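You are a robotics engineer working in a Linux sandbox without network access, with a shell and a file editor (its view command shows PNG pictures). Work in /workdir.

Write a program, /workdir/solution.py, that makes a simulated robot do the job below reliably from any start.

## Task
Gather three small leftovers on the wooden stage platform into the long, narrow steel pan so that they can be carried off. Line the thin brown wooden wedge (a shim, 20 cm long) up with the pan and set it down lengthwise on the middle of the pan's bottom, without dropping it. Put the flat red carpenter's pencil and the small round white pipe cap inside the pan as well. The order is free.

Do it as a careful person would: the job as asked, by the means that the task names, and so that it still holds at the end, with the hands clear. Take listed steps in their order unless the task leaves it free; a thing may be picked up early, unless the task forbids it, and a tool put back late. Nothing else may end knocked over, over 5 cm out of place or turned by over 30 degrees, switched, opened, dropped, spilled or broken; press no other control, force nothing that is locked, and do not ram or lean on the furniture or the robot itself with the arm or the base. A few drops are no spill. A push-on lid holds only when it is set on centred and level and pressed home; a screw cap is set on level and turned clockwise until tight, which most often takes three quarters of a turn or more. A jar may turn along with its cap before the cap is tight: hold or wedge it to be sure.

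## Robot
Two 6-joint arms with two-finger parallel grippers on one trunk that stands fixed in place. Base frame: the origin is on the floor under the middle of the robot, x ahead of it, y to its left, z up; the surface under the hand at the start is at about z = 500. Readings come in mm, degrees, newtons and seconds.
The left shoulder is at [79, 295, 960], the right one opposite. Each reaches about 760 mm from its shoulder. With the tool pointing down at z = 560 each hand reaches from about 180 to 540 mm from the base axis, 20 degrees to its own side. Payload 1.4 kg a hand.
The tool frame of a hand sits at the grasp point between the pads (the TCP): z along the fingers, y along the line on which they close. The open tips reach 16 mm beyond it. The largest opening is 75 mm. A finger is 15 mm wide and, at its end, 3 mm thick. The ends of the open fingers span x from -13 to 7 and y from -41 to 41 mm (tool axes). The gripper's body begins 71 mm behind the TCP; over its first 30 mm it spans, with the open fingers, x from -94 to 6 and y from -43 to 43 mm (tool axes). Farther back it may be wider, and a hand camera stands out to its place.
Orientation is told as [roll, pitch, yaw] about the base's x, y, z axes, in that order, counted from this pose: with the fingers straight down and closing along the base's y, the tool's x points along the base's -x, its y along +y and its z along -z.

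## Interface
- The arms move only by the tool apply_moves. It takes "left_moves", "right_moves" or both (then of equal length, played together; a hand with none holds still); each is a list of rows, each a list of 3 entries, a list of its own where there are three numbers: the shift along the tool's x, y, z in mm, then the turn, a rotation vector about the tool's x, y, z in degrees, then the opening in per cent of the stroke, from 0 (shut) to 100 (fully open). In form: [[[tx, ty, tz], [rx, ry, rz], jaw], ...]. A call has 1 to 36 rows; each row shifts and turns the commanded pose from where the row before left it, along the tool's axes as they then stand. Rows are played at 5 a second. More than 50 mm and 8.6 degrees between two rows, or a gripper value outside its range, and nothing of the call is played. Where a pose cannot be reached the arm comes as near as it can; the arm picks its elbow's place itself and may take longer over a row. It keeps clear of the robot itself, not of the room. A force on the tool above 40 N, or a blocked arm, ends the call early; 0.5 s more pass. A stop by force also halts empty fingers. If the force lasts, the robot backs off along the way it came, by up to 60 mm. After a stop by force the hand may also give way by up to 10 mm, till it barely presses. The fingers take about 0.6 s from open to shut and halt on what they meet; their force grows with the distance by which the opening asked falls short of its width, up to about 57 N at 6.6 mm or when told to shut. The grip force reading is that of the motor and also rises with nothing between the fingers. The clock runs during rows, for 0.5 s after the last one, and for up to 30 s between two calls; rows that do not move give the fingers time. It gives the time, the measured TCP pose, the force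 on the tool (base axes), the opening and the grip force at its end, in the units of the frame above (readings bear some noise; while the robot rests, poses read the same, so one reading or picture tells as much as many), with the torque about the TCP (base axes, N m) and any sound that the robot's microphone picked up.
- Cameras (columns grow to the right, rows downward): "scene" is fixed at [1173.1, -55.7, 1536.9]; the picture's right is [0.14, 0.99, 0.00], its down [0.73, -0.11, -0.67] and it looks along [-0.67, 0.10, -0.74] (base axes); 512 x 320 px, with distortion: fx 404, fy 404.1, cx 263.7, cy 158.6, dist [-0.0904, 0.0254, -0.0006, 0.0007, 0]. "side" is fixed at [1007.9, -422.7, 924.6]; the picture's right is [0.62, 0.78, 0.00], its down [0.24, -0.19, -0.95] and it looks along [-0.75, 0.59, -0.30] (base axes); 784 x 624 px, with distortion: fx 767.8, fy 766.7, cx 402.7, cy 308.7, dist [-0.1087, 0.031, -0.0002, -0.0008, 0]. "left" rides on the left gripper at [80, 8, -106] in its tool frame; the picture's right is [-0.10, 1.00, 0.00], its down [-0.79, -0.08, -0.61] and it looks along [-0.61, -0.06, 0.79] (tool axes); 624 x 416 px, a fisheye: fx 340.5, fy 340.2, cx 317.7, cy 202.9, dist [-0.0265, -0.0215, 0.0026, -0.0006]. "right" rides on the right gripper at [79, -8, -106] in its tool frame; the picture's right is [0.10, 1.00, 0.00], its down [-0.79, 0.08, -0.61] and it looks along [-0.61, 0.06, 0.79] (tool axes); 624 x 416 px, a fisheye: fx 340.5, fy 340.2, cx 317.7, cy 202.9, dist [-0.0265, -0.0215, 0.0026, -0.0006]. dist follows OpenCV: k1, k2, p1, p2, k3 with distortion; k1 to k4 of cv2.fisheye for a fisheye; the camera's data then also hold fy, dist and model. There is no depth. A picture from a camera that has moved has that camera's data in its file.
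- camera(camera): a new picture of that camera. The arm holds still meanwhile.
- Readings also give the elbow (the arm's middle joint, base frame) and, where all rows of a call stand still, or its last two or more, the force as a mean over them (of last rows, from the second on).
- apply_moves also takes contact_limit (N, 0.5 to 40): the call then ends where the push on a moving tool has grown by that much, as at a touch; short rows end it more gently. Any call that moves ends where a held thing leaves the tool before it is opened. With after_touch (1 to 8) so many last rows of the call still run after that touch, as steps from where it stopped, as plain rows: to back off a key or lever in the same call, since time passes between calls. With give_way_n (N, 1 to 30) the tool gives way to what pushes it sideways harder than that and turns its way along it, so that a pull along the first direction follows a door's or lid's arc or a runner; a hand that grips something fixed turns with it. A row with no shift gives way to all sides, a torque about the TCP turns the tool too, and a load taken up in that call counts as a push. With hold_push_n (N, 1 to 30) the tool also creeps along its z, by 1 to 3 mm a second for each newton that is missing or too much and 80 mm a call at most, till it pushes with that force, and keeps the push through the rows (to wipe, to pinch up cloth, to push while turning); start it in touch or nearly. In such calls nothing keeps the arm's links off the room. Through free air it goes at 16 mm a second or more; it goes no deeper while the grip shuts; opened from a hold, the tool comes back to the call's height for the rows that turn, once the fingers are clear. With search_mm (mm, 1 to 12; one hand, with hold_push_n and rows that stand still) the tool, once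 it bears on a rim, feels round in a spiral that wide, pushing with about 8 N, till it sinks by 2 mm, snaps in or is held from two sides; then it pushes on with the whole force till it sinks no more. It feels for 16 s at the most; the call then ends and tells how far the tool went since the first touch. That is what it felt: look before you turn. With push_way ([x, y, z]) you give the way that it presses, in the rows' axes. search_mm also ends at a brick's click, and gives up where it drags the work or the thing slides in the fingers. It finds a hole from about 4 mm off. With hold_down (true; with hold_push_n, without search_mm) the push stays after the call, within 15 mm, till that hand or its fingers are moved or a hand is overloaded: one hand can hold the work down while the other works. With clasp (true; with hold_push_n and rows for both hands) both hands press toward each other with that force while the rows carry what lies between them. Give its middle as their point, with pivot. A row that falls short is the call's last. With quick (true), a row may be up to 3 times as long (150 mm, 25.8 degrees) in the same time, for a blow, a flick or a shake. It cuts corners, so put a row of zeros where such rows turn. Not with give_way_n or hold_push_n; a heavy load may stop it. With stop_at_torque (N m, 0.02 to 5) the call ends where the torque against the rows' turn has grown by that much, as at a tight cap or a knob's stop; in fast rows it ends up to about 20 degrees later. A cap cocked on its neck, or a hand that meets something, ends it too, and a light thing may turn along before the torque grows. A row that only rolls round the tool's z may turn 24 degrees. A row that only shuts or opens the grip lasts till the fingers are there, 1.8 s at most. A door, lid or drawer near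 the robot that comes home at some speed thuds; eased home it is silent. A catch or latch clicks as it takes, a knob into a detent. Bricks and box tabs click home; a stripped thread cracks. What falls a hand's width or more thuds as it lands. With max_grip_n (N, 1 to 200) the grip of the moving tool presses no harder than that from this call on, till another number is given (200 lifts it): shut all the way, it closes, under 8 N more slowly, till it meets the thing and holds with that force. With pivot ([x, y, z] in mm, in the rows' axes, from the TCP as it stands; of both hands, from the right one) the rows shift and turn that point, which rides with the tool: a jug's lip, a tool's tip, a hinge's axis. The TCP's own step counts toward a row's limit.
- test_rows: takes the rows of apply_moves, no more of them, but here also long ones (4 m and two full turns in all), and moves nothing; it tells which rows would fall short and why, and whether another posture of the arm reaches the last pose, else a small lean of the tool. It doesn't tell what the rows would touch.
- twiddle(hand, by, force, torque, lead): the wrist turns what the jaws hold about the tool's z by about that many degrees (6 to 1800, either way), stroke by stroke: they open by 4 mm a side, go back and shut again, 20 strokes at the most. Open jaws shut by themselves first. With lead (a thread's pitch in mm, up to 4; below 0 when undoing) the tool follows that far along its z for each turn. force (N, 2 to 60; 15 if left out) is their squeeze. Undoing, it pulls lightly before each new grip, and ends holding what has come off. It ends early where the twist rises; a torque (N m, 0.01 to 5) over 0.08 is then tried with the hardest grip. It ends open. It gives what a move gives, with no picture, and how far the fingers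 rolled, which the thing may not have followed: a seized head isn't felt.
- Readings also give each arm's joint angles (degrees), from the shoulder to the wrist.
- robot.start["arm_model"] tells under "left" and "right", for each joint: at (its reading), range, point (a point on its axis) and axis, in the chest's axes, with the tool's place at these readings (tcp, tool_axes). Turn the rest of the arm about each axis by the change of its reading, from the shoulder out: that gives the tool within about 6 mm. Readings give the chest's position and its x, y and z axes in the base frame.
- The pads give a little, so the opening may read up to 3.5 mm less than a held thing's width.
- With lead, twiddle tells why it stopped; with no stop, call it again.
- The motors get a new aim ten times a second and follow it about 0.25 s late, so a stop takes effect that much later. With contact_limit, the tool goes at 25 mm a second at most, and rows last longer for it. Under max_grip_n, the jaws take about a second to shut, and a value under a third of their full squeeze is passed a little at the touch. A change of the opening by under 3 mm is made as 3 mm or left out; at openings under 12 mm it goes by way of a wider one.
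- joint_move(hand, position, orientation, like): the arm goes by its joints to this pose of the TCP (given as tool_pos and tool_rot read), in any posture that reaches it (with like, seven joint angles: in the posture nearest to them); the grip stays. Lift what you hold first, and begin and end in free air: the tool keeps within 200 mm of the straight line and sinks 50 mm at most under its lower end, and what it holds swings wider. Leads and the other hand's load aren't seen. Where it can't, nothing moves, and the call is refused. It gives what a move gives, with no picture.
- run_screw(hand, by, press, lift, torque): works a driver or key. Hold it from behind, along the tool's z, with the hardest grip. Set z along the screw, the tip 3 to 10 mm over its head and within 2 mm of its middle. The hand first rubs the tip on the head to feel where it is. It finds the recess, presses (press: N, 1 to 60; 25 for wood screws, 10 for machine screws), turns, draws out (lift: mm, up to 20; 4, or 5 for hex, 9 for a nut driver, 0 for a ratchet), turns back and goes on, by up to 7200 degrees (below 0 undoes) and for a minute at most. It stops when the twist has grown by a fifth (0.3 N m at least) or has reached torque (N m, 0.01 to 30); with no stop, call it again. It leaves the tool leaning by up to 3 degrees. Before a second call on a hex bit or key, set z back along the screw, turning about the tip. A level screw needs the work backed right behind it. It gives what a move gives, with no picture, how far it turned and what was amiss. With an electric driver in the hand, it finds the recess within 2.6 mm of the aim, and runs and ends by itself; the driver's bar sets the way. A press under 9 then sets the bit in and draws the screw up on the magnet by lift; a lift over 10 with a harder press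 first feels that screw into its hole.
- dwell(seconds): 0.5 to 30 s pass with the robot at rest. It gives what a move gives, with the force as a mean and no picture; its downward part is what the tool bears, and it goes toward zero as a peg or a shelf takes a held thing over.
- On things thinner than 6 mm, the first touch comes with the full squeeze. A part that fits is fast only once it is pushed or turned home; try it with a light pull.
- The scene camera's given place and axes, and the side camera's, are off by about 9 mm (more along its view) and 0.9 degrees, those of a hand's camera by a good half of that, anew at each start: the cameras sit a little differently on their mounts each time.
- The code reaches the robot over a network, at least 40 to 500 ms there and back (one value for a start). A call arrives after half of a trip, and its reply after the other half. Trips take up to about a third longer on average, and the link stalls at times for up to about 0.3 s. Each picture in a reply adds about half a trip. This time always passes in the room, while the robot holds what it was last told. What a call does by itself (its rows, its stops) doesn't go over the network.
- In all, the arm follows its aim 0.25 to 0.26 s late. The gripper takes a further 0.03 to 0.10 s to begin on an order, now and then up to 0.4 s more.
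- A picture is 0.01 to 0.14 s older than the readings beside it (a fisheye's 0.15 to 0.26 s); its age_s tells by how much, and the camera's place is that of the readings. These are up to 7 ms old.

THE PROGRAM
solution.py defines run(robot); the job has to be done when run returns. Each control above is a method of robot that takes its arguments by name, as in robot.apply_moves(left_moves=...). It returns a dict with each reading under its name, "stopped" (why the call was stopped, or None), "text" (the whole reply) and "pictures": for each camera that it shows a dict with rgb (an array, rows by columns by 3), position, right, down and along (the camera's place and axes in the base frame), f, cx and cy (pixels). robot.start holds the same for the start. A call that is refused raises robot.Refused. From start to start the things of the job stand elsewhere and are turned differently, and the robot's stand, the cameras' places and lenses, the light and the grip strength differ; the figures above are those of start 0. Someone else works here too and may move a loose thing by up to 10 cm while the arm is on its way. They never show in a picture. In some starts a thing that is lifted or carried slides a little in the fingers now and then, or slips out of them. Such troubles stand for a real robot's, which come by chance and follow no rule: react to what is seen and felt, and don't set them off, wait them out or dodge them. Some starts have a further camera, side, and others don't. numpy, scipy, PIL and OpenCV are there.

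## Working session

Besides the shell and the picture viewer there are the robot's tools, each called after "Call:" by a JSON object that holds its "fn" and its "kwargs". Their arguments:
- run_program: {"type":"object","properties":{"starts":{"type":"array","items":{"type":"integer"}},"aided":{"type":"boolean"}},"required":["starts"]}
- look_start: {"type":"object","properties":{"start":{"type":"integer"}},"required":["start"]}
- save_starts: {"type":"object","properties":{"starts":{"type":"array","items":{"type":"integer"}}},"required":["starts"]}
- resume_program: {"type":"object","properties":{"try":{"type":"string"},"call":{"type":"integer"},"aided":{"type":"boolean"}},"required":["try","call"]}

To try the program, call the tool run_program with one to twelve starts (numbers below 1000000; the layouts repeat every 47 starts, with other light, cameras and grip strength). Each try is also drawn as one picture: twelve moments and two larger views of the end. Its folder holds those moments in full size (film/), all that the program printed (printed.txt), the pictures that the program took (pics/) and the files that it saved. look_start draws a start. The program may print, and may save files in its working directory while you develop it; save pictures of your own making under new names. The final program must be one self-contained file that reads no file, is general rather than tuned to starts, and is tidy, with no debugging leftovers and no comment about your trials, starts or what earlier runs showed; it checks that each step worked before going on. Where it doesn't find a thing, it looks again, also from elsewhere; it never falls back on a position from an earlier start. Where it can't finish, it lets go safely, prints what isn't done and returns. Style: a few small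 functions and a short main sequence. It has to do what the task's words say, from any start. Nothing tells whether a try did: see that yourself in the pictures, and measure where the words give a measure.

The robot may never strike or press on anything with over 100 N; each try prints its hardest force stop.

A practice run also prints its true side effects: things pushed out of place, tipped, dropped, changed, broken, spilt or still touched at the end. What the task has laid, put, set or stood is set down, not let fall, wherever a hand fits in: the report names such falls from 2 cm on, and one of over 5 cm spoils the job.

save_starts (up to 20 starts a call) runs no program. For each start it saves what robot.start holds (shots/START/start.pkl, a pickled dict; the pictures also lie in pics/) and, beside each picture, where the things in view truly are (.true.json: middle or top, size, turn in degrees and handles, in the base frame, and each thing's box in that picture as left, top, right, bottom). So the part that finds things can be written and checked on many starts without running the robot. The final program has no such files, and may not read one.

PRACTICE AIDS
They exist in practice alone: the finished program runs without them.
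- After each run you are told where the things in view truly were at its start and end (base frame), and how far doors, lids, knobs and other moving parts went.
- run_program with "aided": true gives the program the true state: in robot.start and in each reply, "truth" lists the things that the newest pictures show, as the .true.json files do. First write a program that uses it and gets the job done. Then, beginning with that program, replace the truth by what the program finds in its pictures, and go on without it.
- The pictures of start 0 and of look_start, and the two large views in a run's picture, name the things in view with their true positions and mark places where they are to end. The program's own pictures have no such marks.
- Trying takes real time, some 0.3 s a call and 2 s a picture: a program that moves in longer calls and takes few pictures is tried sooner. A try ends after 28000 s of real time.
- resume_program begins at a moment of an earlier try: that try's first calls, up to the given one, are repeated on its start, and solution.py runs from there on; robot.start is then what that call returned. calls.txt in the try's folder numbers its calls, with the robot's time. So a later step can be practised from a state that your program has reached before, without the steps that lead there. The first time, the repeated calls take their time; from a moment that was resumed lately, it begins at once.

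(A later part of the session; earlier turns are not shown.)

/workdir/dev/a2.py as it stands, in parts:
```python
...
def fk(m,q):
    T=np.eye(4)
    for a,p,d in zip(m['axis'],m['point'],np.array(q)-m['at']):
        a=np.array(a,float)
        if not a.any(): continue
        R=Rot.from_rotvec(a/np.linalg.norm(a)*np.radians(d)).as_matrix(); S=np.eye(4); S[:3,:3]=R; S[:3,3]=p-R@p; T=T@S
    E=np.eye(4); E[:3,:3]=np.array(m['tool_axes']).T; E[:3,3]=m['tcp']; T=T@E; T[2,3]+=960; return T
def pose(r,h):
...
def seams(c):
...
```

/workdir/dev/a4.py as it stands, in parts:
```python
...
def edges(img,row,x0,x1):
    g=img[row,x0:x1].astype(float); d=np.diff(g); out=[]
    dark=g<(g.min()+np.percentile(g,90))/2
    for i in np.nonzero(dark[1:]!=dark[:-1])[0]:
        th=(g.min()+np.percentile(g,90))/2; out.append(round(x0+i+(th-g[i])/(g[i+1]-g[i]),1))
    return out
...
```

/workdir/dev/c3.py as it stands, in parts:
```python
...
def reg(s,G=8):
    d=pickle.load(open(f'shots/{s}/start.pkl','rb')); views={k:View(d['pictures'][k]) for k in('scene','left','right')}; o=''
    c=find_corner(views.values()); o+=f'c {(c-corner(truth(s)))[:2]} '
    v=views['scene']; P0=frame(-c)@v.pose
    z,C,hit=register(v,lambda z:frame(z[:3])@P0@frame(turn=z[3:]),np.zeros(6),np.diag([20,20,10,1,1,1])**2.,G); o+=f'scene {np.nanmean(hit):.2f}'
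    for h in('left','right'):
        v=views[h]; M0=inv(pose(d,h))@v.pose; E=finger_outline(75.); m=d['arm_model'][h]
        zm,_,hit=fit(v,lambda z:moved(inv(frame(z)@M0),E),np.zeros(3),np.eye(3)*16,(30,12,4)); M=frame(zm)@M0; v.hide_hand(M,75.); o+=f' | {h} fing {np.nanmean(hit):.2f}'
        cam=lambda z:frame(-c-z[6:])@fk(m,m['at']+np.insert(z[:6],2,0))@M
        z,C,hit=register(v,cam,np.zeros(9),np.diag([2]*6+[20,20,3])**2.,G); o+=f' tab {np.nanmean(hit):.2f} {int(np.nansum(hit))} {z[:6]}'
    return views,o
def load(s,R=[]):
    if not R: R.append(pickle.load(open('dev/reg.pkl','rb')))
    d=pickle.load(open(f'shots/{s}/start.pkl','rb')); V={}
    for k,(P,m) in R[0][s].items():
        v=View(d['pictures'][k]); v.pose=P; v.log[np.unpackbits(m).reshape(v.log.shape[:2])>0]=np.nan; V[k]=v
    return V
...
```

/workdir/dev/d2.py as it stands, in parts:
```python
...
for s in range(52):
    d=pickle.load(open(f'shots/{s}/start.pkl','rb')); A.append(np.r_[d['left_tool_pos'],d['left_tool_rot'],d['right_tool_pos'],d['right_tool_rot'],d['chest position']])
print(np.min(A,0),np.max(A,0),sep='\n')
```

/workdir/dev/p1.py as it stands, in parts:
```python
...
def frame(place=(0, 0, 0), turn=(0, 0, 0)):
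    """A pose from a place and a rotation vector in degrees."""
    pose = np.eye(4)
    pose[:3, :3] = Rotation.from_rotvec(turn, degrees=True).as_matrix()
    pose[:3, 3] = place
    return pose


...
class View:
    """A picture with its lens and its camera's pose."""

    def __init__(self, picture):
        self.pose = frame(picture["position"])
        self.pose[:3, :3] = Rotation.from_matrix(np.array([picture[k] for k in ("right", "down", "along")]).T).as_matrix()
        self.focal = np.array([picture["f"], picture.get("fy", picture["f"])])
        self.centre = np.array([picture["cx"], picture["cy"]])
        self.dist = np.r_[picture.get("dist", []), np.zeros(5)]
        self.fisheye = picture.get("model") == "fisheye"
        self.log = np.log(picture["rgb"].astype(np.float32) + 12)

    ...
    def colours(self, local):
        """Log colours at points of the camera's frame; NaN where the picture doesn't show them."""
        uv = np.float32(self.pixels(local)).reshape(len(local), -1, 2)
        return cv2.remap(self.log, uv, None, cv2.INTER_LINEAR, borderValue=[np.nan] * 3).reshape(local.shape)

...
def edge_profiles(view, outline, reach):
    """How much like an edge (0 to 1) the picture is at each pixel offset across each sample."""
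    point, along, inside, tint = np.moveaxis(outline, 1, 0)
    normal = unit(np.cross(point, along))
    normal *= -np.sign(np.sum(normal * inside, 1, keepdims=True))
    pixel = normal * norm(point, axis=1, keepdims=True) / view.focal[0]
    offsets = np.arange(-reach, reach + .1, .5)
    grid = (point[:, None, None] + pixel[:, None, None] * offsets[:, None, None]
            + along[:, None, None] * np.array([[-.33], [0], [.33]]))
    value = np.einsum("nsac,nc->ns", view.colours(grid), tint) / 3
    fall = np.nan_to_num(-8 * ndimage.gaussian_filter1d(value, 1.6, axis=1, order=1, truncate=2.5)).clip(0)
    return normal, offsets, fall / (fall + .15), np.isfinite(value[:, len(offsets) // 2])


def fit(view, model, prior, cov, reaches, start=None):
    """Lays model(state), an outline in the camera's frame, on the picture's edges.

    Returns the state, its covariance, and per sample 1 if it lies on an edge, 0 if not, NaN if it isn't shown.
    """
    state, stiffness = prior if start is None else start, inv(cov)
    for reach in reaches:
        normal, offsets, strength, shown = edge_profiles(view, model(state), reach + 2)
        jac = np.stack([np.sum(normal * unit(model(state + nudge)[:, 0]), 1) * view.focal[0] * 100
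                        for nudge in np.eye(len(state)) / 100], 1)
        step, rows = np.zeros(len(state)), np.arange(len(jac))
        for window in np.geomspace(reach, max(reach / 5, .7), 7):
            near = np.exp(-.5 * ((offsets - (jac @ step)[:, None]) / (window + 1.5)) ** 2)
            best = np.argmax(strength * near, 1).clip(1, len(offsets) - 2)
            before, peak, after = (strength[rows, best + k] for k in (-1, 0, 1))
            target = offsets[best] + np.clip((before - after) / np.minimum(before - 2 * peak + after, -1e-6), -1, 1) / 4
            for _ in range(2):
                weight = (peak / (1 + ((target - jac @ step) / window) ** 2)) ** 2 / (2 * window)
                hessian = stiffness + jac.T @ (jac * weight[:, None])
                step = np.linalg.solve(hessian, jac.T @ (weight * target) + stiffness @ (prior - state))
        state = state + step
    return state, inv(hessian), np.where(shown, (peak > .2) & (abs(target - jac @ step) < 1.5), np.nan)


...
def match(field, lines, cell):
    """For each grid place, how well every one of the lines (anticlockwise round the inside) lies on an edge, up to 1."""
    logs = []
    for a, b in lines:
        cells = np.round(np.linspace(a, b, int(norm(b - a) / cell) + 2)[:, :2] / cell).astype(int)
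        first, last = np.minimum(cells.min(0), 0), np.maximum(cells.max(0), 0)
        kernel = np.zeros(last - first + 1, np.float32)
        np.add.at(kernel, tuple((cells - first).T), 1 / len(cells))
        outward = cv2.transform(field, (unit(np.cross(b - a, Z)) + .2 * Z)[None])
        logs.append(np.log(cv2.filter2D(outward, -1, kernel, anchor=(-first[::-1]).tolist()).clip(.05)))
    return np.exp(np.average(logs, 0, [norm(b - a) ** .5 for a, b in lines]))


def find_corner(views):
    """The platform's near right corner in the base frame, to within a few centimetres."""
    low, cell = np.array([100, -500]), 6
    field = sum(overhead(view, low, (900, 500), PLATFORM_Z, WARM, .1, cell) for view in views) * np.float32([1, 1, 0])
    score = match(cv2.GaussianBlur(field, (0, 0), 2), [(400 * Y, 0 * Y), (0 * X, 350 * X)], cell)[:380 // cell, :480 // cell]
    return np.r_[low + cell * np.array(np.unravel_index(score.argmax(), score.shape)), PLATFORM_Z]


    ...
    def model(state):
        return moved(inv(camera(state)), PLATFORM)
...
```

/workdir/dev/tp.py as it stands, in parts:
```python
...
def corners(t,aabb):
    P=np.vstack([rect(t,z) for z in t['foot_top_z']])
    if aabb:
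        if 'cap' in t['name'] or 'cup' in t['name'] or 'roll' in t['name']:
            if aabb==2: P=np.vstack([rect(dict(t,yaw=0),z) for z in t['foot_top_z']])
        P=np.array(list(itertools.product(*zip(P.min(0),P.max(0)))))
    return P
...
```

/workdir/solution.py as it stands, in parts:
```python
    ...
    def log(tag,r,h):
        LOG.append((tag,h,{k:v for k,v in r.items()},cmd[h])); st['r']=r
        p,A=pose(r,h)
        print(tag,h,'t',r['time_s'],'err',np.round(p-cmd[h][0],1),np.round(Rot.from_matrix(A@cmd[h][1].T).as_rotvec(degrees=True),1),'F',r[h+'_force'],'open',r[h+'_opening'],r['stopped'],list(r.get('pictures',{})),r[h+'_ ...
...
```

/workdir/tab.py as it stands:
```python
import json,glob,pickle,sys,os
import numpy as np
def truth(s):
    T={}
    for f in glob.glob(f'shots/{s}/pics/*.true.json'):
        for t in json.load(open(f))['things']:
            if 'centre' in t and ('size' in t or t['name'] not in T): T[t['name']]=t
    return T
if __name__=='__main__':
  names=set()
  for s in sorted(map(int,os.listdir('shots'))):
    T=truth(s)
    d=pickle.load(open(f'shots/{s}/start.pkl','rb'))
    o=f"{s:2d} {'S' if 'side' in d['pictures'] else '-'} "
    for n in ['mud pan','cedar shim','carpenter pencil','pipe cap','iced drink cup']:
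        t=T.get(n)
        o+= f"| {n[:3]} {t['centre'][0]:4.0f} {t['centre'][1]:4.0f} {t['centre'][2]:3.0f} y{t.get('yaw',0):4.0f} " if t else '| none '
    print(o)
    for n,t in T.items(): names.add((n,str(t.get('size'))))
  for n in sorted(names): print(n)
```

```bash
cd /workdir; cat > dev/main.py <<'E'
"""Gathers the shim, the pipe cap and the pencil into the steel pan.

Places are given in the platform's frame: the origin is the top of its near right corner, the axes are the base's.
The plank seams in each picture tell where the hand truly is, and things are found by their outlines. The left hand
fills the pan; what it can't take directly is first laid on a free spot nearer to it.
"""
import cv2
import numpy as np
from numpy.linalg import inv, norm
from scipy import ndimage
from scipy.spatial.transform import Rotation

PLATFORM_Z, PLANK, SEAM = 500.0, 143.75, 3.0
PAN_FLOOR, PAN_RIM = 4.0, 78.0
STROKE, GRIP_N, TRAVEL_Z = 75.0, 25, 110.0
X, Y, Z = np.eye(3)
DOWN = np.diag([-1., 1, -1, 1])
BRIGHT, WARM, RED, BLUE = np.array([[.33, .33, .33], [1, 0, -1], [1, -1, 0], [0, 0, 1]])
FINGER_BACK = np.array([[5, .3, 15.7], [7, 2.1, 11.5], [7, 3.7, 0], [7, 6.5, -13], [7, 16, -34], [6.5, 22, -52]])
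FINGER_FRONT = np.array([[5, .3, 15.7], [-8, 0, 15], [-14, 0, 5], [-26, .7, -8], [-40, 1.5, -24]])


class Trouble(Exception):
    """A step didn't work; the job looks again and goes on from what it sees."""


# Geometry

def frame(place=(0, 0, 0), turn=(0, 0, 0)):
    """A pose from a place and a rotation vector in degrees."""
    pose = np.eye(4)
    pose[:3, :3] = Rotation.from_rotvec(turn, degrees=True).as_matrix()
    pose[:3, 3] = place
    return pose


def lying(x, y, z, yaw):
    return frame((x, y, z), yaw * Z)


def tool_at(numbers):
    """A tool pose from x, y, z, roll, pitch and yaw."""
    return frame(numbers[:3], Rotation.from_euler("xyz", numbers[3:], degrees=True).as_rotvec(degrees=True)) @ DOWN


def numbers_of(tool):
    return np.r_[tool[:3, 3], Rotation.from_matrix((tool @ DOWN)[:3, :3]).as_euler("xyz", degrees=True)]


def turn_of(pose):
    return Rotation.from_matrix(pose[:3, :3]).as_rotvec(degrees=True)


def raised(pose, height):
    return frame(height * Z) @ pose


def carry(pose, points):
    """The points as moved by a pose, or by each of an array of poses."""
    return np.asarray(points, float) @ np.swapaxes(pose[..., :3, :3], -1, -2) + pose[..., None, :3, 3]


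def unit(v):
    return v / (norm(v, axis=-1, keepdims=True) + 1e-12)


def oblong(length, width, z):
    return np.array([[-1, -1, 1], [1, -1, 1], [1, 1, 1], [-1, 1, 1]]) * [length / 2, width / 2, z]


def circle(radius, z):
    angle = np.radians(np.arange(0, 360, 30))
    return np.c_[radius * np.cos(angle), radius * np.sin(angle), np.full(len(angle), z)]


def sides(ring):
    return list(zip(ring, np.roll(ring, -1, 0)))


def dotted(lines, step):
    return np.concatenate([np.linspace(a, b, int(norm(b - a) / step) + 2)[1:] for a, b in lines])


# Outlines: each sample is a point, the step along the edge, a point on its inner side, and the tint that is
# stronger there (weights of log red, green and blue).

def stroke(a, b, inside, tint, step):
    a, b = np.asarray(a, float), np.asarray(b, float)
    n = max(1, round(norm(b - a) / step))
    points = a + np.outer((np.arange(n) + .5) / n, b - a)
    return np.stack(np.broadcast_arrays(points, (b - a) / n, np.asarray(inside, float), tint), 1)


def moved(pose, outline):
    out = outline.copy()
    out[:, [0, 2]] = carry(pose, outline[:, [0, 2]])
    out[:, 1] = outline[:, 1] @ pose[:3, :3].T
    return out


def platform_outline():
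    parts = [stroke((0, 0, 0), 900 * Y, X, WARM, 12), stroke((0, 0, 0), 700 * X, Y, WARM, 12)]
    for far_edge in PLANK * np.arange(1, 5):
        for x, wood in ((far_edge - SEAM, -1), (far_edge, 1)):
            parts.append(stroke((x, 0, 0), (x, 900, 0), (x + wood, 0, 0), BRIGHT, 12))
    return np.concatenate(parts)


def finger_outline(opening):
    one = np.concatenate([stroke(a, b, (3, 2, -12), -BRIGHT, 3)
                          for line in (FINGER_BACK, FINGER_FRONT) for a, b in zip(line, line[1:])])
    one = moved(frame(Y * opening / 2), one)
    return np.r_[one, moved(np.diag([1., -1, 1, 1]), one)]


class Thing:
    """A convex thing, as level rings of corners; it is searched for by the second ring."""

    def __init__(self, name, rings, tint, noise, yaws):
        self.name, self.rings, self.tint, self.noise, self.yaws = name, rings, tint, noise, yaws
        self.corners = np.concatenate(rings)
        self.length, self.width, self.height = np.ptp(self.corners, axis=0)

    def silhouette(self, eye):
        shadow = (self.corners[:, :2] - eye[:2]) / np.maximum(eye[2] - self.corners[:, 2:], 1)
        return self.corners[cv2.convexHull(np.float32(shadow), returnPoints=False)[:, 0]]

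    def outline(self, eye):
        ring, tint = (self.rings[1], -BRIGHT) if self is PAN else (self.silhouette(eye), self.tint)
        return np.concatenate([stroke(a, b, ring.mean(0), tint, 6) for a, b in sides(ring)])


PAN = Thing("pan", [oblong(274, 69, 0), oblong(308, 103, PAN_RIM)], -WARM, .08, range(-45, 46, 2))
SHIM = Thing("shim", [oblong(200, 34, 0), oblong(200, 34, 5)], WARM, .05, range(0, 180, 2))
PENCIL = Thing("pencil", [oblong(148, 14, 0), oblong(148, 14, 7.5)], RED, .15, range(0, 180, 3))
CAP = Thing("cap", [circle(26, 0), circle(26, 29), circle(17, 36)], -WARM, .05, [0])
PLATFORM = platform_outline()


# Pictures

class View:
    """A picture with its lens and its camera's pose."""

    def __init__(self, picture):
        axes = Rotation.from_matrix(np.array([picture[k] for k in ("right", "down", "along")]).T)
        self.pose = frame(picture["position"], axes.as_rotvec(degrees=True))
        self.focal = np.array([picture["f"], picture.get("fy", picture["f"])])
        self.centre = np.array([picture["cx"], picture["cy"]])
        self.dist = np.r_[picture.get("dist", []), np.zeros(5)]
        self.fisheye = picture.get("model") == "fisheye"
        self.log = np.log(picture["rgb"].astype(np.float32) + 12)

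    def pixels(self, local, field=1.0):
        x, y, z = np.moveaxis(local, -1, 0)
        k, angle = self.dist, np.arctan2(np.hypot(x, y), z)
        if self.fisheye:
            gain = angle * np.polyval([k[3], k[2], k[1], k[0], 1], angle ** 2) / (np.hypot(x, y) + 1e-9)
        else:
            gain = np.polyval([k[4], k[1], k[0], 1], np.tan(angle) ** 2) / np.maximum(z, 1)
        return np.where(angle[..., None] < field, np.stack([x * gain, y * gain], -1) * self.focal + self.centre, -99)

    def colours(self, local):
        """Log colours at points of the camera's frame; NaN where the picture doesn't show them."""
        uv = np.float32(self.pixels(local)).reshape(len(local), -1, 2)
        return cv2.remap(self.log, uv, None, cv2.INTER_LINEAR, borderValue=[np.nan] * 3).reshape(local.shape)

    def hide(self, ring):
        border = np.int32(self.pixels(dotted(sides(ring), 8), np.pi))
        mask = cv2.fillPoly(np.zeros(self.log.shape[:2], np.uint8), [border], 1)
        self.log[cv2.dilate(mask, np.ones((5, 5))) > 0] = np.nan

    def hide_hand(self, mount, opening):
        root = [[7, 25, -60], [7, 25, -85], [-70, 0, -85], [-70, 1.5, -60]]
        finger = np.r_[FINGER_BACK, root, FINGER_FRONT[::-1]] + Y * opening / 2
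        body = np.array([[7, -50, -60], [7, 50, -60], [7, 62, -110], [7, -62, -110]])
        for part in (finger, finger * [1, -1, 1], body):
            self.hide(carry(inv(mount), part))


def edge_profiles(view, outline, reach):
    """How much like an edge (0 to 1) the picture is at each pixel offset across each sample."""
    point, along, inside, tint = np.moveaxis(outline, 1, 0)
    normal = unit(np.cross(point, along))
    normal *= -np.sign(np.sum(normal * inside, 1, keepdims=True))
    pixel = normal * norm(point, axis=1, keepdims=True) / view.focal[0]
    offsets = np.arange(-reach, reach + .1, .5)
    grid = (point[:, None, None] + pixel[:, None, None] * offsets[:, None, None]
            + along[:, None, None] * np.array([[-.33], [0], [.33]]))
    value = np.einsum("nsac,nc->ns", view.colours(grid), tint) / 3
    fall = np.nan_to_num(-8 * ndimage.gaussian_filter1d(value, 1.6, axis=1, order=1, truncate=2.5)).clip(0)
    return normal, offsets, fall / (fall + .15)


def fit(view, model, prior, cov, reaches, start=None):
    """Lays model(state), an outline in the camera's frame, on the picture's edges.

    Returns the state, its covariance, and the number of samples on edges less a cost for leaving the prior.
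    """
    state, stiffness = prior if start is None else start, inv(cov)
    for reach in reaches:
        normal, offsets, strength = edge_profiles(view, model(state), reach + 2)
        jac = np.stack([np.sum(normal * unit(model(state + nudge)[:, 0]), 1) * view.focal[0] * 100
                        for nudge in np.eye(len(state)) / 100], 1)
        step, rows = np.zeros(len(state)), np.arange(len(jac))
        for window in np.geomspace(reach, max(reach / 5, .7), 7):
            near = np.exp(-.5 * ((offsets - (jac @ step)[:, None]) / (window + 1.5)) ** 2)
            best = np.argmax(strength * near, 1).clip(1, len(offsets) - 2)
            before, peak, after = (strength[rows, best + k] for k in (-1, 0, 1))
            target = offsets[best] + np.clip((before - after) / np.minimum(before - 2 * peak + after, -1e-6), -1, 1) / 4
            for _ in range(2):
                weight = (peak / (1 + ((target - jac @ step) / window) ** 2)) ** 2 / (2 * window)
                hessian = stiffness + jac.T @ (jac * weight[:, None])
                step = np.linalg.solve(hessian, jac.T @ (weight * target) + stiffness @ (prior - state))
        state = state + step
    hits = np.sum((peak > .2) & (abs(target - jac @ step) < 1.5))
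    return state, inv(hessian), hits - 2 * (state - prior) @ stiffness @ (state - prior)


def overhead(view, low, high, z, tint, noise, cell):
    """On a level grid: the direction in which the tint falls (x, y), and 1 where the picture doesn't show the place."""
    axes = [np.arange(a, b, cell / 2) for a, b in zip(low, high)]
    grid = np.stack(np.meshgrid(*axes, [z], indexing="ij"), -1)[:, :, 0]
    value = cv2.GaussianBlur(np.float32(view.colours(carry(inv(view.pose), grid)) @ tint), (5, 5), 1.2)
    fall = -2 * np.stack(np.gradient(value[::2, ::2]), -1)
    direction = fall / (norm(fall, axis=-1, keepdims=True) + noise)
    return np.float32(np.dstack([np.nan_to_num(direction), np.isnan(fall.sum(-1))]))


def match(field, lines, cell):
    """For each grid place, how well every one of the lines (anticlockwise round the inside) lies on an edge, up to 1."""
    logs = []
    for a, b in lines:
        cells = np.round(dotted([(a, b)], cell)[:, :2] / cell).astype(int)
        first, last = np.minimum(cells.min(0), 0), np.maximum(cells.max(0), 0)
        kernel = np.zeros(last - first + 1, np.float32)
        np.add.at(kernel, tuple((cells - first).T), 1 / len(cells))
        outward = cv2.transform(field, (unit(np.cross(b - a, Z)) + .2 * Z)[None])
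        logs.append(np.log(cv2.filter2D(outward, -1, kernel, anchor=(-first[::-1]).tolist()).clip(.05)))
    return np.exp(np.average(logs, 0, [norm(b - a) ** .5 for a, b in lines]))


def find_corner(views):
    """The platform's near right corner in the base frame, to within a few centimetres."""
    low, cell = np.array([100, -500]), 6
    field = sum(overhead(view, low, (900, 500), PLATFORM_Z, WARM, .1, cell) for view in views)
    field = cv2.GaussianBlur(field * np.float32([1, 1, 0]), (0, 0), 2)
    score = match(field, [(400 * Y, 0 * Y), (0 * X, 350 * X)], cell)[:380 // cell, :480 // cell]
    return np.r_[low + cell * np.array(np.unravel_index(score.argmax(), score.shape)), PLATFORM_Z]


def find(thing, view, low, high, z):
    """The pose in which the thing is seen best, standing at height z between low and high, and a score up to 1."""
    cell = 4 if thing is PAN else 2.5
    margin = int(thing.length / 2 / cell + 8)
    field = overhead(view, np.array(low) - margin * cell, np.array(high) + margin * cell,
                     z + thing.rings[1][0, 2], thing.tint, thing.noise, cell)
    scores = np.array([match(field, sides(carry(frame(turn=yaw * Z), thing.rings[1])), cell)
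                       for yaw in thing.yaws])[:, margin:-margin, margin:-margin]
    k, i, j = np.unravel_index(scores.argmax(), scores.shape)
    rough = lying(low[0] + i * cell, low[1] + j * cell, z, thing.yaws[k])
    seen = inv(view.pose) @ rough
    outline = thing.outline(inv(seen)[:3, 3])
    (x, y, yaw), _, _ = fit(view, lambda s: moved(seen @ lying(s[0], s[1], 0, s[2]), outline),
                            np.zeros(3), np.diag([4., 4, 2]) ** 2, (8, 4))
    return rough @ lying(x, y, 0, yaw), scores.max()


def find_near(thing, view, expected):
    pose, score = find(thing, view, expected[:2, 3] - 120, expected[:2, 3] + 120, expected[2, 3])
    if score < .3:
        raise Trouble(f"the {thing.name} is not where it was")
    return pose


# Arms

class Arm:
    """An arm with an estimate of its six joint offsets and of the platform's corner, which each picture improves."""

    def __init__(self, robot, side, corner):
        self.robot, self.side, self.reading = robot, side, robot.start
        self.outward = 1 if side == "left" else -1
        self.model = robot.start["arm_model"][side]
        self.mount = inv(self.pose(np.zeros(9))) @ View(robot.start["pictures"][side]).pose
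        self.mount_cov = np.eye(3) * 16
        self.state, self.cov = np.r_[np.zeros(6), corner], np.diag([2.] * 6 + [20, 20, 3]) ** 2
        self.jaw, self.load = STROKE, None

    def pose(self, state=None):
        state = self.state if state is None else state
        turns = np.subtract(self.reading[f"{self.side}_joint angles"], self.model["at"]) + np.insert(state[:6], 2, 0)
        pose = frame(self.reading["chest position"] - state[6:])
        for turn, axis, point in zip(turns, np.array(self.model["axis"]), np.array(self.model["point"])):
            pose = pose @ frame(point, turn * axis) @ frame(-point)
        tool = Rotation.from_matrix(np.transpose(self.model["tool_axes"]))
        return pose @ frame(self.model["tcp"], tool.as_rotvec(degrees=True))

    def opening(self):
        return self.reading[f"{self.side}_opening"]

    def strain(self, tools):
        """A cost for each of these tool poses that grows as it nears the arm's full stretch or a wrist's limit."""
        wrist = carry(tools, [[-44, 0, -166.7]])[..., 0, :] + self.state[6:] - [60, 300 * self.outward, 960]
        out, along = unit(wrist * [1, 1, 0]), tools[..., :3, 2]
        pitch = np.arctan2(np.sum(along * out, -1), along[..., 2]) % (2 * np.pi)
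        far, high = np.sum(wrist * out, -1) - 20 - 74 * np.sin(pitch), wrist[..., 2] - 74 * np.cos(pitch)
        span = np.hypot(far, high)
        forearm = np.arctan2(far, high) + np.arccos(np.clip((252 ** 2 + span ** 2 - 264 ** 2) / (2 * 252 * span), -1, 1))
        hinge = unit(np.cross(along, np.cross(Z, out)))
        roll = np.degrees(np.arccos(np.clip(-np.sum(hinge * tools[..., :3, 0], -1), -1, 1)))
        slack = [(516 - span) / 1.5, 88 - abs(np.degrees(pitch - forearm) - 13.8), 118 - roll]
        return sum((np.clip(15 - s, 0, None) / 4) ** 2 for s in slack)

    def play(self, steps):
        rows = [[step[:3, 3].tolist(), turn_of(step).tolist(), 100 * self.jaw / STROKE] for step in steps]
        for first in range(0, len(rows), 36):
            self.reading = self.robot.apply_moves(**{f"{self.side}_moves": rows[first:first + 36]}, max_grip_n=GRIP_N)
            if self.reading["stopped"]:
                raise Trouble(self.reading["stopped"])

    def travel(self, *targets, pace=35):
        """Moves through the targets by at most pace mm a row."""
        poses = [self.pose()]
        for target in targets:
            a, b = numbers_of(poses[-1]), numbers_of(target)
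            count = int(max(norm(b[:3] - a[:3]) / pace, np.sum(abs(b[3:] - a[3:])) / 8)) + 1
            poses += [tool_at(numbers) for numbers in np.linspace(a, b, count + 1)[1:]]
        self.play([inv(a) @ b for a, b in zip(poses, poses[1:] + poses[-1:])])

    def settle(self, target, within=2.0):
        """Goes to the target and corrects what the soft joints leave over."""
        for _ in range(5):
            miss = inv(target) @ self.pose()
            if norm(miss[:3, 3]) < within and norm(turn_of(miss)) < within / 2:
                return
            self.travel(target, pace=20)

    def touch_down(self, target):
        """Lowers the tool at the target till it goes no deeper."""
        self.settle(raised(target, 12))
        self.travel(raised(target, -2), pace=5)
        for _ in range(5):
            before = self.pose()
            self.travel(raised(before, -4), pace=2.5)
            if before[2, 3] - self.pose()[2, 3] < 1.5:
                return
        raise Trouble("nothing was felt under the hand")

    def set_jaw(self, opening):
        self.jaw = min(opening, STROKE)
        self.play([np.eye(4)] * 4)

    def rise(self, height=TRAVEL_Z):
        self.travel(raised(self.pose(), max(height + 16 - self.pose()[2, 3], 0)), pace=20)

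    def park(self):
        target = tool_at(np.r_[[260, 400 * self.outward, 850] - self.state[6:], 0, 0, 0])
        if norm(target[:3, 3] - self.pose()[:3, 3]) > 40:
            self.travel(target, pace=45)

    def look(self):
        """A picture of the hand's camera without the hand and its load, placed by the platform's edges and seams."""
        view = View(self.robot.camera(camera=self.side)["pictures"][self.side])
        if self.load:
            thing, grip = self.load
            seen = inv(grip @ self.mount)
            view.hide(carry(seen, thing.silhouette(inv(seen)[:3, 3])))
        else:
            fingers = finger_outline(self.opening())
            shift, self.mount_cov, _ = fit(view, lambda s: moved(inv(frame(s) @ self.mount), fingers),
                                           np.zeros(3), self.mount_cov + np.eye(3) / 10, (24, 10, 4))
            self.mount = frame(shift) @ self.mount
        view.hide_hand(self.mount, self.opening())
        cov = self.cov + np.diag([.5] * 6 + [1] * 3) ** 2
        starts = [self.state, *np.random.default_rng(0).multivariate_normal(self.state, cov, 5)]
        fits = [fit(view, lambda s: moved(inv(self.pose(s) @ self.mount), PLATFORM), self.state, cov, (24, 10, 4), start)
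                for start in starts]
        self.state, self.cov, _ = max(fits, key=lambda result: result[2])
        view.pose = self.pose() @ self.mount
        return view


# Planning

def in_pan(pose, scene):
    return np.all(abs((inv(scene[PAN]) @ pose)[:2, 3]) < [PAN.length / 2, PAN.width / 2 - 5])


def jaw_for(thing):
    return thing.width + (20 if thing is CAP else 16)


def grips(thing):
    """Tool poses in the thing's frame that pinch it across its width, and a cost for each."""
    poses, costs = [], []
    for tilt in range(-10, 55, 5):
        for shift in (0, -5) if thing is CAP else (0, -20, 20, -40, 40):
            pose = frame(shift * X, -tilt * Y) @ DOWN @ frame(-8 * Z)
            poses.append(raised(pose, (13 if thing is CAP else 0) - carry(pose, FINGER_FRONT)[:, 2].min()))
            costs.append((tilt / 25) ** 2 + (shift / (5 if thing is CAP else 20)) ** 2)
    return np.array(poses), np.array(costs)


def hand_points(opening):
    finger = dotted(sides(np.r_[FINGER_BACK, [[6, 24, -62], [-72, 2, -62]], FINGER_FRONT[::-1]]), 9) + Y * opening / 2
    body = dotted(sides(oblong(100, 86, -71) - 44 * X), 20)
    camera = dotted(sides(oblong(40, 52, -88) + 80 * X), 20)
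    return np.r_[finger, finger * [1, -1, 1], body, camera]


def clearance(points, scene, spared):
    """About how far each point is from the things; the pan's far side counts as a wall, for the cup stands there."""
    gaps = []
    for thing, pose in scene.items():
        if thing is not spared:
            x, y, z = np.moveaxis(carry(inv(pose), points), -1, 0)
            gap = np.hypot(x, y) - CAP.width / 2 if thing is CAP else np.maximum(abs(x) - thing.length / 2, abs(y) - thing.width / 2)
            if thing is PAN:
                gap = np.maximum(gap, -gap - 17 * (1 - z / PAN_RIM))
                gaps.append(np.maximum(85 - y, z - 170))
            gaps.append(np.maximum(gap, z - thing.height + (12 * (thing is SHIM and in_pan(pose, scene)))))
    return np.min(gaps, 0)


def view_pose(tool):
    """From where the hand's camera sees what lies at this tool pose; also for an array of poses."""
    pose = tool.copy()
    pose[..., :3, 3] += 45 * unit(tool[..., :3, 0] * [1, 1, 0]) + TRAVEL_Z * (Z - tool[..., :3, 2] * [1, 1, 0])
    return pose


def holds(arms, thing, spots, grip_poses, scene):
    """Costs by arm, spot and grip for holding the thing there, and its best pose for each (it may be turned round)."""
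    turns = np.array([frame(turn=yaw * Z) for yaw in range(0, 360, 15 if thing is CAP else 180)])
    poses = np.array(spots)[:, None] @ turns
    tools = poses[:, :, None] @ grip_poses
    costs = np.array([arm.strain(tools) + arm.strain(view_pose(tools)) / 2 for arm in arms])
    near = costs.min(0) < 100
    points = carry(tools[near], hand_points(jaw_for(thing) - 8))
    gap = np.minimum(clearance(points, scene, thing).min(-1), points[:, -10:, 2].min(-1) - 5)
    costs[:, near] += (np.clip(10 - gap, 0, 15) / 3) ** 2
    return costs.min(2), poses[np.arange(len(spots))[:, None], costs.argmin(2)]


def goals(thing, scene):
    """The thing's places in the pan: the shim in the middle, the cap and the pencil on it, toward opposite ends."""
    if thing is SHIM:
        return [raised(scene[PAN], PAN_FLOOR)]
    spots = [scene[PAN] @ frame((end * (84 if thing is CAP else 40), 0, PAN_FLOOR + 5)) for end in (-1, 1)]
    other = scene.get(PENCIL if thing is CAP else CAP)
    if other is not None and in_pan(other, scene):
        return [max(spots, key=lambda spot: norm(spot[:2, 3] - other[:2, 3]))]
    return [spot for spot in spots if spot[0, 3] > 35] or spots


def free_spots(thing, scene):
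    """Poses on the platform in which the thing lies well clear of the others and of the edges."""
    spots = np.array([lying(x, y, 0, yaw) for x in range(60, 230, 40) for y in range(80, 330, 40)
                      for yaw in ([0] if thing is CAP else range(0, 180, 30))])
    points = carry(spots, dotted(sides(thing.rings[0]), 15))
    return list(spots[np.minimum(clearance(points, scene, thing), points[..., :2].min(-1) + 10).min(-1) > 25])


def plan(arms, thing, scene):
    """The arm, the thing's pose as it is to be taken, the grip, and the free spot to lay it on (None: into the pan)."""
    ends = goals(thing, scene)
    spots = [scene[thing], *ends, *free_spots(thing, scene)]
    grip_poses, grip_costs = grips(thing)
    costs, poses = holds(arms, thing, spots, grip_poses, scene)
    onward = (costs + costs[:, 1:len(ends) + 1].min(1, keepdims=True) + grip_costs).min((0, 2)) + 5
    onward[:len(ends) + 1] = [np.inf] + [0] * len(ends)
    total = costs[:, :1] + costs + grip_costs + onward[:, None]
    arm, spot, grip = np.unravel_index(total.argmin(), total.shape)
    if total.min() > 90:
        raise Trouble(f"the {thing.name} is out of reach")
    return arms[arm], poses[arm, 0, grip], grip_poses[grip], spots[spot] if spot > len(ends) else None


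# The job

def survey(arms, scene, wanted, round_):
    """Looks at the platform from above with both hands, from another place each round, and notes what is seen."""
    views = []
    for arm in arms:
        arm.jaw = STROKE
        ahead, aside = [(0, 0), (50, -30), (20, 30)][round_ % 3]
        arm.travel(tool_at([ahead - 10, 265 + 135 * arm.outward + aside, 340, 0, 0, 0]), pace=45)
        views.append(arm.look())
    for thing in wanted:
        pose, score = max((find(thing, view, (-20, -20), (400, 540), 0) for view in views), key=lambda seen: seen[1])
        scene.pop(thing, None)
        if score > .35:
            scene[thing] = raised(pose, PAN_FLOOR) if thing is not PAN and PAN in scene and in_pan(pose, scene) else pose


def same_way(pose, like, thing):
    """The pose, turned round so that it faces like the other."""
    yaw = turn_of(inv(pose) @ like)[2]
    return pose @ frame(turn=(yaw if thing is CAP else 180 * round(yaw / 180)) * Z)


def pick(arm, thing, pose, grip, scene):
    arm.jaw = jaw_for(thing)
    for waypoints in (lambda tool: [view_pose(tool)], lambda tool: [raised(tool, TRAVEL_Z), raised(tool, 35)]):
        arm.travel(*waypoints(pose @ grip))
        scene[thing] = same_way(find_near(thing, arm.look(), pose), pose, thing)
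        shift, pose = inv(pose) @ scene[thing], scene[thing]
        if norm(shift[:3, 3]) > 25 or norm(turn_of(shift)) > 12:
            raise Trouble(f"the {thing.name} has been moved")
    if thing is CAP:
        arm.settle(raised(pose @ grip, 30))
        arm.settle(pose @ grip)
    else:
        arm.touch_down(pose @ grip)
    held = frame((inv(pose) @ arm.pose() - grip)[0, 3] * X * (thing is not CAP)) @ grip
    arm.set_jaw(0)
    if not -6 < arm.opening() - thing.width < 3:
        raise Trouble(f"the fingers missed the {thing.name}")
    arm.load = thing, held
    arm.rise()


def into_pan(arm, scene):
    """Carries the load over the pan and looks where the pan now is; returns the load's pose in it."""
    thing, grip = arm.load
    for closer in (view_pose, lambda tool: raised(tool, TRAVEL_Z - 15), None):
        costs, poses = holds([arm], thing, goals(thing, scene), grip[None], scene)
        if costs.min() > 60:
            raise Trouble("the pan is out of reach")
        spot = poses[0, costs.argmin(), 0]
        if closer is None:
            return spot
        arm.travel(closer(spot @ grip), pace=30)
        scene[PAN] = find_near(PAN, arm.look(), scene[PAN])


def set_down(arm, spot, scene):
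    thing, grip = arm.load
    arm.travel(raised(spot @ grip, TRAVEL_Z - 15), pace=30)
    arm.settle(raised(spot @ grip, 60), 3)
    if arm.opening() < thing.width - 6:
        raise Trouble(f"the {thing.name} has slipped out")
    arm.touch_down(spot @ grip)
    arm.set_jaw(jaw_for(thing) - 6)
    arm.load, scene[thing] = None, spot
    arm.rise()


def bring(arms, thing, scene):
    """Takes the thing into the pan, or to a free spot on its way there."""
    arm, pose, grip, spot = plan(arms, thing, scene)
    for other in arms:
        if other is not arm:
            other.park()
    try:
        pick(arm, thing, pose, grip, scene)
        set_down(arm, into_pan(arm, scene) if spot is None else spot, scene)
    except Trouble as trouble:
        print(f"{arm.side} hand: {trouble}")
        arm.load = None
        arm.set_jaw(jaw_for(thing))
        arm.rise()


def is_done(thing, scene):
    if thing not in scene or not in_pan(scene[thing], scene):
        return False
    miss = inv(scene[PAN]) @ same_way(scene[thing], scene[PAN], thing)
    return thing is not SHIM or (abs(miss[0, 3]) < 12 and abs(miss[1, 3]) < 8 and norm(turn_of(miss)) < 4)


def run(robot):
    corner = find_corner([View(robot.start["pictures"][name]) for name in ("scene", "left", "right")])
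    arms = [Arm(robot, side, corner) for side in ("left", "right")]
    scene, todo = {}, [SHIM, CAP, PENCIL]
    for round_ in range(12):
        survey(arms, scene, [PAN, *(thing for thing in todo if thing is SHIM or not is_done(thing, scene))], 0)
        if PAN not in scene:
            continue
        todo = [thing for thing in todo if not is_done(thing, scene)]
        if not todo:
            break
        if todo[0] in scene:
            try:
                bring(arms, todo[0], scene)
            except Trouble as trouble:
                print(trouble)
                todo.pop(0)
    print("not done:", [thing.name for thing in todo])
E
cat > dev/footer.py <<'E'


# ---- dev footer
import pickle as _pk, time as _tm, sys as _sys
np.set_printoptions(precision=1, suppress=True, linewidth=200)
_LOG = []; _S = {'truth': {}, 'n': 0, 'c': None}
_NAMES = {'pan': 'mud pan', 'shim': 'cedar shim', 'pencil': 'carpenter pencil', 'cap': 'pipe cap'}
def _note(r):
    tr = r.get('truth') or []
    for t in (tr.get('things', []) if isinstance(tr, dict) else tr):
        if 'centre' in t:
            _S['truth'][t['name']] = t
            if t['name'] == 'iced drink cup' and _S['c'] is None: _S['c'] = np.array([t['centre'][0] - 98.5, t['centre'][1] - 570, 500])
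def _true(name):
    t = _S['truth'].get(_NAMES[name])
    return None if t is None or _S['c'] is None else lying(*(np.array(t['centre']) - _S['c']), t.get('yaw', 0))
class _Proxy:
    def __init__(s, r): s.r = r; s.start = r.start; s.Refused = r.Refused; _note(r.start)
    def __getattr__(s, name):
        def call(**k):
            r = getattr(s.r, name)(**k); _S['n'] += 1; _note(r)
            if name == 'camera': _S['pic'] = r['pictures'][k['camera']]
            else: _LOG.append(('move', _S['n'], k, {a: b for a, b in r.items() if a not in ('pictures', 'truth')}))
            if r.get('stopped'): print('  STOP', _S['n'], r['stopped'])
            return r
        return call
def _wrap(owner, name, after):
    f = owner[name] if isinstance(owner, dict) else getattr(owner, name)
    def g(*a, **k):
        n = _S['n']; out = f(*a, **k); after(out, n, *a, **k); return out
    owner.__setitem__(name, g) if isinstance(owner, dict) else setattr(owner, name, g)
def _a_find(out, n, thing, view, *a, **k):
    P, sc = out[:2]; T = _true(thing.name); o = ''
    if T is not None:
        e = inv(T) @ P; o = f'err {e[:2,3]} {(turn_of(e)[2]+90)%180-90 if thing is not CAP else 0:.1f} tz {T[2,3]:.0f}'
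    print(f'  [{getattr(view,"n",0)}] find {thing.name} {P[:3,3]} y{turn_of(P)[2]:.0f} sc {sc:.2f} {o}')
    _LOG.append(('find', getattr(view, 'n', 0), thing.name, a, P, sc, T))
def _a_look(view, n, arm):
    view.n = _S['n']; print(f'[{view.n}] look {arm.side} at {numbers_of(arm.pose())} st {arm.state} t {arm.reading["time_s"]}')
    _LOG.append(('look', view.n, arm.side, dict(pic={**_S['pic'], 'rgb': cv2.imencode('.png', _S['pic']['rgb'])[1]}, pose=view.pose, mount=arm.mount, state=arm.state, cov=arm.cov, reading={a: b for a, b in arm.reading.items() if a not in ('pictures', 'truth')}, load=arm.load and (arm.load[0].name, arm.load[1]), truth={k: _true(k) for k in _NAMES})))
def _a_plan(out, n, arms, thing, scene):
    arm, pose, grip, spot = out; print(f'PLAN {thing.name} {arm.side} tool {numbers_of(pose@grip)} grip {grip[:3,3]} via {None if spot is None else np.r_[spot[:2,3],turn_of(spot)[2]]}')
def _a_travel(out, n, arm, *t, **k):
    if VERBOSE: print(f'    [{_S["n"]}] to {numbers_of(t[-1])} miss {numbers_of(arm.pose())-numbers_of(t[-1])} F {arm.reading[arm.side+"_force"]}')
def _a_jaw(out, n, arm, o):
    print(f'  [{_S["n"]}] jaw {o} -> {arm.opening()} {arm.reading[arm.side+"_gripper_force"]}N at {numbers_of(arm.pose())} F {arm.reading[arm.side+"_force"]}')
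_wrap(globals(), 'find', _a_find); _wrap(globals(), 'plan', _a_plan); _wrap(Arm, 'look', _a_look); _wrap(Arm, 'travel', _a_travel); _wrap(Arm, 'set_jaw', _a_jaw)
VERBOSE = True
_run = run
def run(robot):
    t = _tm.time()
    try: _run(_Proxy(robot))
    finally:
        print('END calls', _S['n'], 'real', round(_tm.time() - t), 'cpu', round(_tm.process_time()))
        _pk.dump((dict(robot.start, pictures=None), _S['c'], _LOG), open('log.pkl', 'wb'))
E
cat > build.sh <<'E'
cat dev/main.py dev/footer.py > solution.py
E
sh build.sh; cat > dev/e1.py <<'E'
import sys,pickle,time,types; sys.path[:0]=['dev','.']
from main import *; import main
from tab import truth
np.set_printoptions(precision=1,suppress=True,linewidth=200)
NAMES={'pan':'mud pan','shim':'cedar shim','pencil':'carpenter pencil','cap':'pipe cap'}
def setup(s):
    d=pickle.load(open(f'shots/{s}/start.pkl','rb')); T=truth(s); cup=T['iced drink cup']['centre']; c=np.array([cup[0]-98.5,cup[1]-570,500])
    rb=types.SimpleNamespace(start=d); arms=[Arm(rb,h,c) for h in('left','right')]; scene={}
    for th in(PAN,SHIM,CAP,PENCIL):
        t=T[NAMES[th.name]]; scene[th]=lying(*(np.array(t['centre'])-c)[:2],0,(t['yaw']+90)%180-90)
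    return arms,scene,d,c
if __name__=='__main__':
  for s in (map(int,sys.argv[1:]) if sys.argv[1:] else range(47)):
    arms,scene,d,c=setup(s); o=f'{s:2d}'; t=time.time()
    for th in(SHIM,CAP,PENCIL):
        o+=f' | {th.name[:3]}'
        for k in range(3):
            try: arm,pose,grip,spot=plan(arms,th,scene)
            except Trouble: o+=' FAR'; break
            c0=holds([arm],th,[pose],grip[None],scene)[0].min(); n=numbers_of(pose@grip)
            C,P=holds([arm],th,goals(th,scene) if spot is None else [spot],grip[None],scene); scene[th]=P[0,C.argmin(),0]
            o+=f' {arm.side[0].upper()}(t{-n[4]:.0f} u{(grip@frame(8*Z))[0,3]:.0f} y{n[5]:.0f}>{numbers_of(scene[th]@grip)[5]:.0f} c{c0:.0f},{C.min():.0f})'
            if spot is None: break
    print(o,round(time.time()-t))
E
python dev/e1.py
```

```text
 0 | shi L(t25 u0 y6>0 c0,2) | cap R(t20 u0 y9>0 c0,0) L(t15 u-5 y0>75 c0,1) | pen L(t35 u-20 y-121>0 c0,0) 0
 1 | shi L(t40 u-20 y-6>0 c2,0) L(t25 u0 y0>-3 c0,2) | cap R(t35 u0 y-4>87 c0,1) | pen R(t-0 u0 y43>120 c0,0) L(t25 u0 y-60>-3 c0,0) 0
 2 | shi L(t-5 u0 y-101>7 c0,1) | cap L(t40 u0 y-3>0 c0,0) L(t20 u0 y0>82 c0,0) | pen R(t5 u0 y-12>60 c0,0) L(t-0 u0 y-120>7 c0,0) 1
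 3 | shi L(t25 u0 y-6>0 c0,2) | cap R(t20 u0 y2>75 c0,0) | pen R(t-0 u0 y-48>60 c0,0) L(t5 u0 y-120>0 c0,0) 0
 4 | shi L(t10 u0 y3>-10 c0,1) | cap R(t-10 u0 y135>120 c0,0) L(t20 u0 y-60>50 c0,6) | pen R(t5 u0 y75>60 c0,0) L(t-0 u0 y60>-10 c0,0) 0
 5 | shi L(t-5 u0 y-9>-2 c0,1) | cap L(t45 u0 y-36>0 c0,0) L(t20 u0 y0>73 c0,0) | pen R(t5 u0 y38>60 c0,0) L(t-0 u0 y-120>-2 c0,0) 1
 6 | shi L(t25 u0 y9>-2 c0,2) | cap R(t45 u0 y27>0 c0,0) L(t20 u0 y0>73 c0,0) | pen R(t15 u0 y52>60 c0,0) L(t-0 u0 y-120>-2 c0,0) 0
 7 | shi R(t30 u0 y104>90 c3,0) L(t25 u0 y-90>0 c0,2) | cap R(t45 u0 y32>0 c0,0) L(t15 u-5 y0>75 c0,1) | pen R(t30 u0 y-21>90 c0,0) L(t25 u0 y-90>0 c0,0) 0
 8 | shi L(t10 u-20 y-84>0 c1,1) | cap R(t35 u0 y14>0 c0,0) L(t20 u0 y0>75 c0,1) | pen R(t30 u-20 y16>90 c0,0) L(t25 u0 y-90>0 c0,0) 0
 9 | shi L(t5 u0 y-5>-15 c0,1) | cap R(t-0 u0 y106>0 c0,0) L(t20 u0 y0>60 c0,0) | pen L(t15 u0 y-27>-15 c0,1) 0
10 | shi L(t-0 u0 y5>-16 c0,1) | cap R(t35 u0 y86>74 c0,0) | pen L(t15 u0 y-58>-16 c0,0) 0
11 | shi L(t15 u0 y-101>0 c0,1) | cap R(t40 u0 y13>0 c0,0) L(t20 u0 y0>75 c0,1) | pen R(t40 u-40 y88>90 c2,0) L(t25 u0 y-90>0 c0,0) 0
12 | shi L(t10 u0 y0>-10 c0,1) | cap R(t35 u0 y40>80 c0,0) | pen L(t20 u0 y-67>-10 c0,0) 0
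13 | shi L(t10 u0 y4>19 c0,1) | cap R(t20 u0 y-9>0 c0,0) L(t20 u0 y0>79 c0,4) | pen L(t35 u-20 y-35>19 c0,0) 0
14 | shi L(t-5 u0 y-48>0 c0,1) | cap L(t20 u0 y-27>75 c0,0) | pen L(t15 u-20 y-37>0 c0,0) 0
15 | shi L(t-5 u0 y-13>2 c0,1) | cap R(t25 u0 y-5>0 c0,0) L(t15 u-5 y0>77 c0,2) | pen R(t20 u-20 y42>2 c0,1) 1
16 | shi L(t20 u-20 y3>0 c7,3) | cap R(t50 u-5 y19>0 c50,7) L(t15 u-5 y0>75 c0,1) | pen R(t35 u-20 y-30>0 c0,0) 0
17 | shi L(t25 u0 y-14>-4 c0,2) | cap R(t20 u0 y-11>0 c0,0) L(t15 u-5 y0>71 c0,0) | pen L(t35 u-20 y-57>-4 c1,0) 0
18 | shi L(t10 u0 y22>2 c0,1) | cap R(t20 u0 y19>0 c0,0) L(t20 u0 y0>77 c0,0) | pen L(t45 u-40 y-66>2 c59,8) 0
19 | shi L(t10 u0 y-5>0 c0,1) | cap R(t45 u-5 y20>60 c18,0) R(t30 u0 y60>90 c0,0) | pen L(t35 u-20 y-5>0 c0,0) 0
20 | shi L(t15 u0 y-24>8 c0,1) | cap R(t25 u0 y-51>83 c0,0) | pen R(t-0 u0 y7>60 c0,0) L(t5 u0 y-120>8 c0,0) 1
21 | shi L(t10 u0 y13>3 c0,1) | cap L(t45 u-5 y-24>0 c21,0) L(t20 u0 y0>78 c0,0) | pen L(t35 u-20 y-50>3 c0,0) 0
22 | shi L(t-0 u0 y-129>-1 c0,1) | cap FAR | pen R(t5 u0 y-13>60 c0,0) L(t-0 u0 y60>-1 c0,0) 0
23 | shi L(t-0 u0 y-31>6 c0,1) | cap L(t45 u-5 y-22>0 c14,0) L(t20 u0 y0>81 c0,0) | pen L(t35 u-20 y-80>6 c0,0) 0
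24 | shi L(t10 u-20 y4>0 c11,1) | cap R(t20 u0 y48>0 c0,0) L(t15 u-5 y0>75 c0,1) | pen R(t-0 u0 y24>60 c0,0) L(t10 u0 y-120>0 c0,0) 1
25 | shi L(t10 u0 y22>0 c0,1) | cap L(t50 u-5 y-28>-75 c46,7) L(t20 u0 y-75>75 c0,0) | pen L(t35 u-20 y16>0 c0,0) 0
26 | shi L(t-0 u0 y-70>-9 c0,1) | cap L(t25 u0 y-33>66 c4,0) | pen R(t5 u0 y-31>60 c0,0) L(t-0 u0 y-120>-9 c0,0) 1
27 | shi L(t10 u-20 y-69>0 c1,1) | cap R(t30 u0 y4>0 c0,0) L(t20 u0 y0>75 c0,1) | pen R(t30 u0 y-2>90 c0,0) L(t25 u0 y-90>0 c0,0) 0
28 | shi L(t10 u0 y0>12 c0,1) | cap R(t25 u0 y33>0 c0,0) L(t15 u-5 y-75>87 c0,3) | pen L(t15 u-20 y-52>12 c0,0) 0
29 | shi L(t10 u0 y-3>0 c1,1) | cap R(t40 u0 y25>0 c1,0) L(t15 u-5 y0>75 c0,1) | pen L(t25 u-20 y-6>0 c0,0) 0
30 | shi L(t25 u0 y13>8 c1,2) | cap R(t20 u0 y20>0 c0,0) L(t15 u-5 y0>83 c0,1) | pen L(t15 u-20 y-66>8 c0,0) 1
31 | shi L(t5 u0 y4>-13 c0,1) | cap L(t25 u0 y-31>62 c1,0) | pen L(t-0 u0 y23>-13 c0,0) 0
32 | shi L(t-0 u0 y-13>3 c0,1) | cap R(t35 u0 y31>93 c0,0) | pen L(t25 u0 y-44>3 c0,0) 0
33 | shi L(t40 u-40 y-78>0 c20,0) L(t15 u0 y0>0 c0,1) | cap FAR | pen L(t25 u0 y-17>0 c0,0) 0
34 | shi L(t-10 u20 y-2>0 c6,1) | cap L(t40 u0 y-20>0 c0,0) L(t20 u0 y0>75 c0,0) | pen L(t35 u-20 y-84>0 c0,0) 0
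35 | shi L(t15 u0 y7>-12 c0,1) | cap L(t25 u0 y-34>63 c2,0) | pen L(t15 u-20 y-80>-12 c0,0) 0
36 | shi L(t-5 u0 y22>-3 c0,1) | cap L(t30 u0 y-24>72 c0,5) | pen R(t30 u-20 y-56>60 c58,0) L(t-0 u0 y-120>-3 c0,0) 0
37 | shi L(t35 u0 y-26>-5 c0,4) | cap R(t30 u0 y12>0 c0,0) L(t20 u0 y0>70 c0,0) | pen R(t10 u0 y2>60 c0,0) L(t15 u0 y-120>-5 c0,0) 0
38 | shi L(t-5 u0 y-83>5 c0,1) | cap L(t40 u0 y-38>0 c0,0) L(t20 u0 y0>80 c0,0) | pen R(t10 u0 y27>60 c0,0) L(t-0 u0 y-120>5 c0,0) 1
39 | shi L(t-0 u0 y16>3 c0,1) | cap R(t40 u0 y21>0 c0,0) L(t15 u-5 y0>78 c0,0) | pen R(t20 u0 y73>60 c0,0) L(t10 u0 y-120>3 c0,0) 0
40 | shi L(t-0 u0 y2>-5 c0,1) | cap R(t35 u0 y64>85 c0,5) | pen R(t-0 u0 y13>60 c0,0) L(t10 u0 y-120>-5 c0,0) 0
41 | shi L(t15 u0 y-54>-12 c0,1) | cap R(t35 u0 y37>78 c0,0) | pen R(t5 u0 y17>60 c0,0) L(t5 u0 y-120>-12 c0,0) 0
42 | shi L(t-5 u0 y-22>0 c0,1) | cap L(t20 u0 y-127>75 c0,0) | pen L(t15 u-20 y-23>0 c0,0) 0
43 | shi R(t-0 u0 y-2>90 c0,0) L(t10 u0 y-90>-7 c1,1) | cap R(t45 u-5 y27>0 c0,0) L(t20 u0 y-90>68 c0,0) | pen R(t20 u-20 y50>-7 c0,1) 0
44 | shi L(t5 u0 y11>0 c0,1) | cap R(t45 u-5 y22>0 c2,0) L(t20 u0 y0>75 c0,0) | pen L(t15 u0 y-80>0 c0,0) 0
45 | shi L(t5 u0 y8>0 c0,1) | cap R(t30 u0 y19>90 c1,0) | pen R(t-0 u0 y12>60 c0,0) L(t15 u0 y-120>0 c0,0) 0
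46 | shi L(t-5 u0 y33>-7 c0,1) | cap L(t25 u0 y-44>68 c3,1) | pen R(t-0 u0 y2>60 c0,0) L(t-0 u0 y-120>-7 c0,0) 0
```

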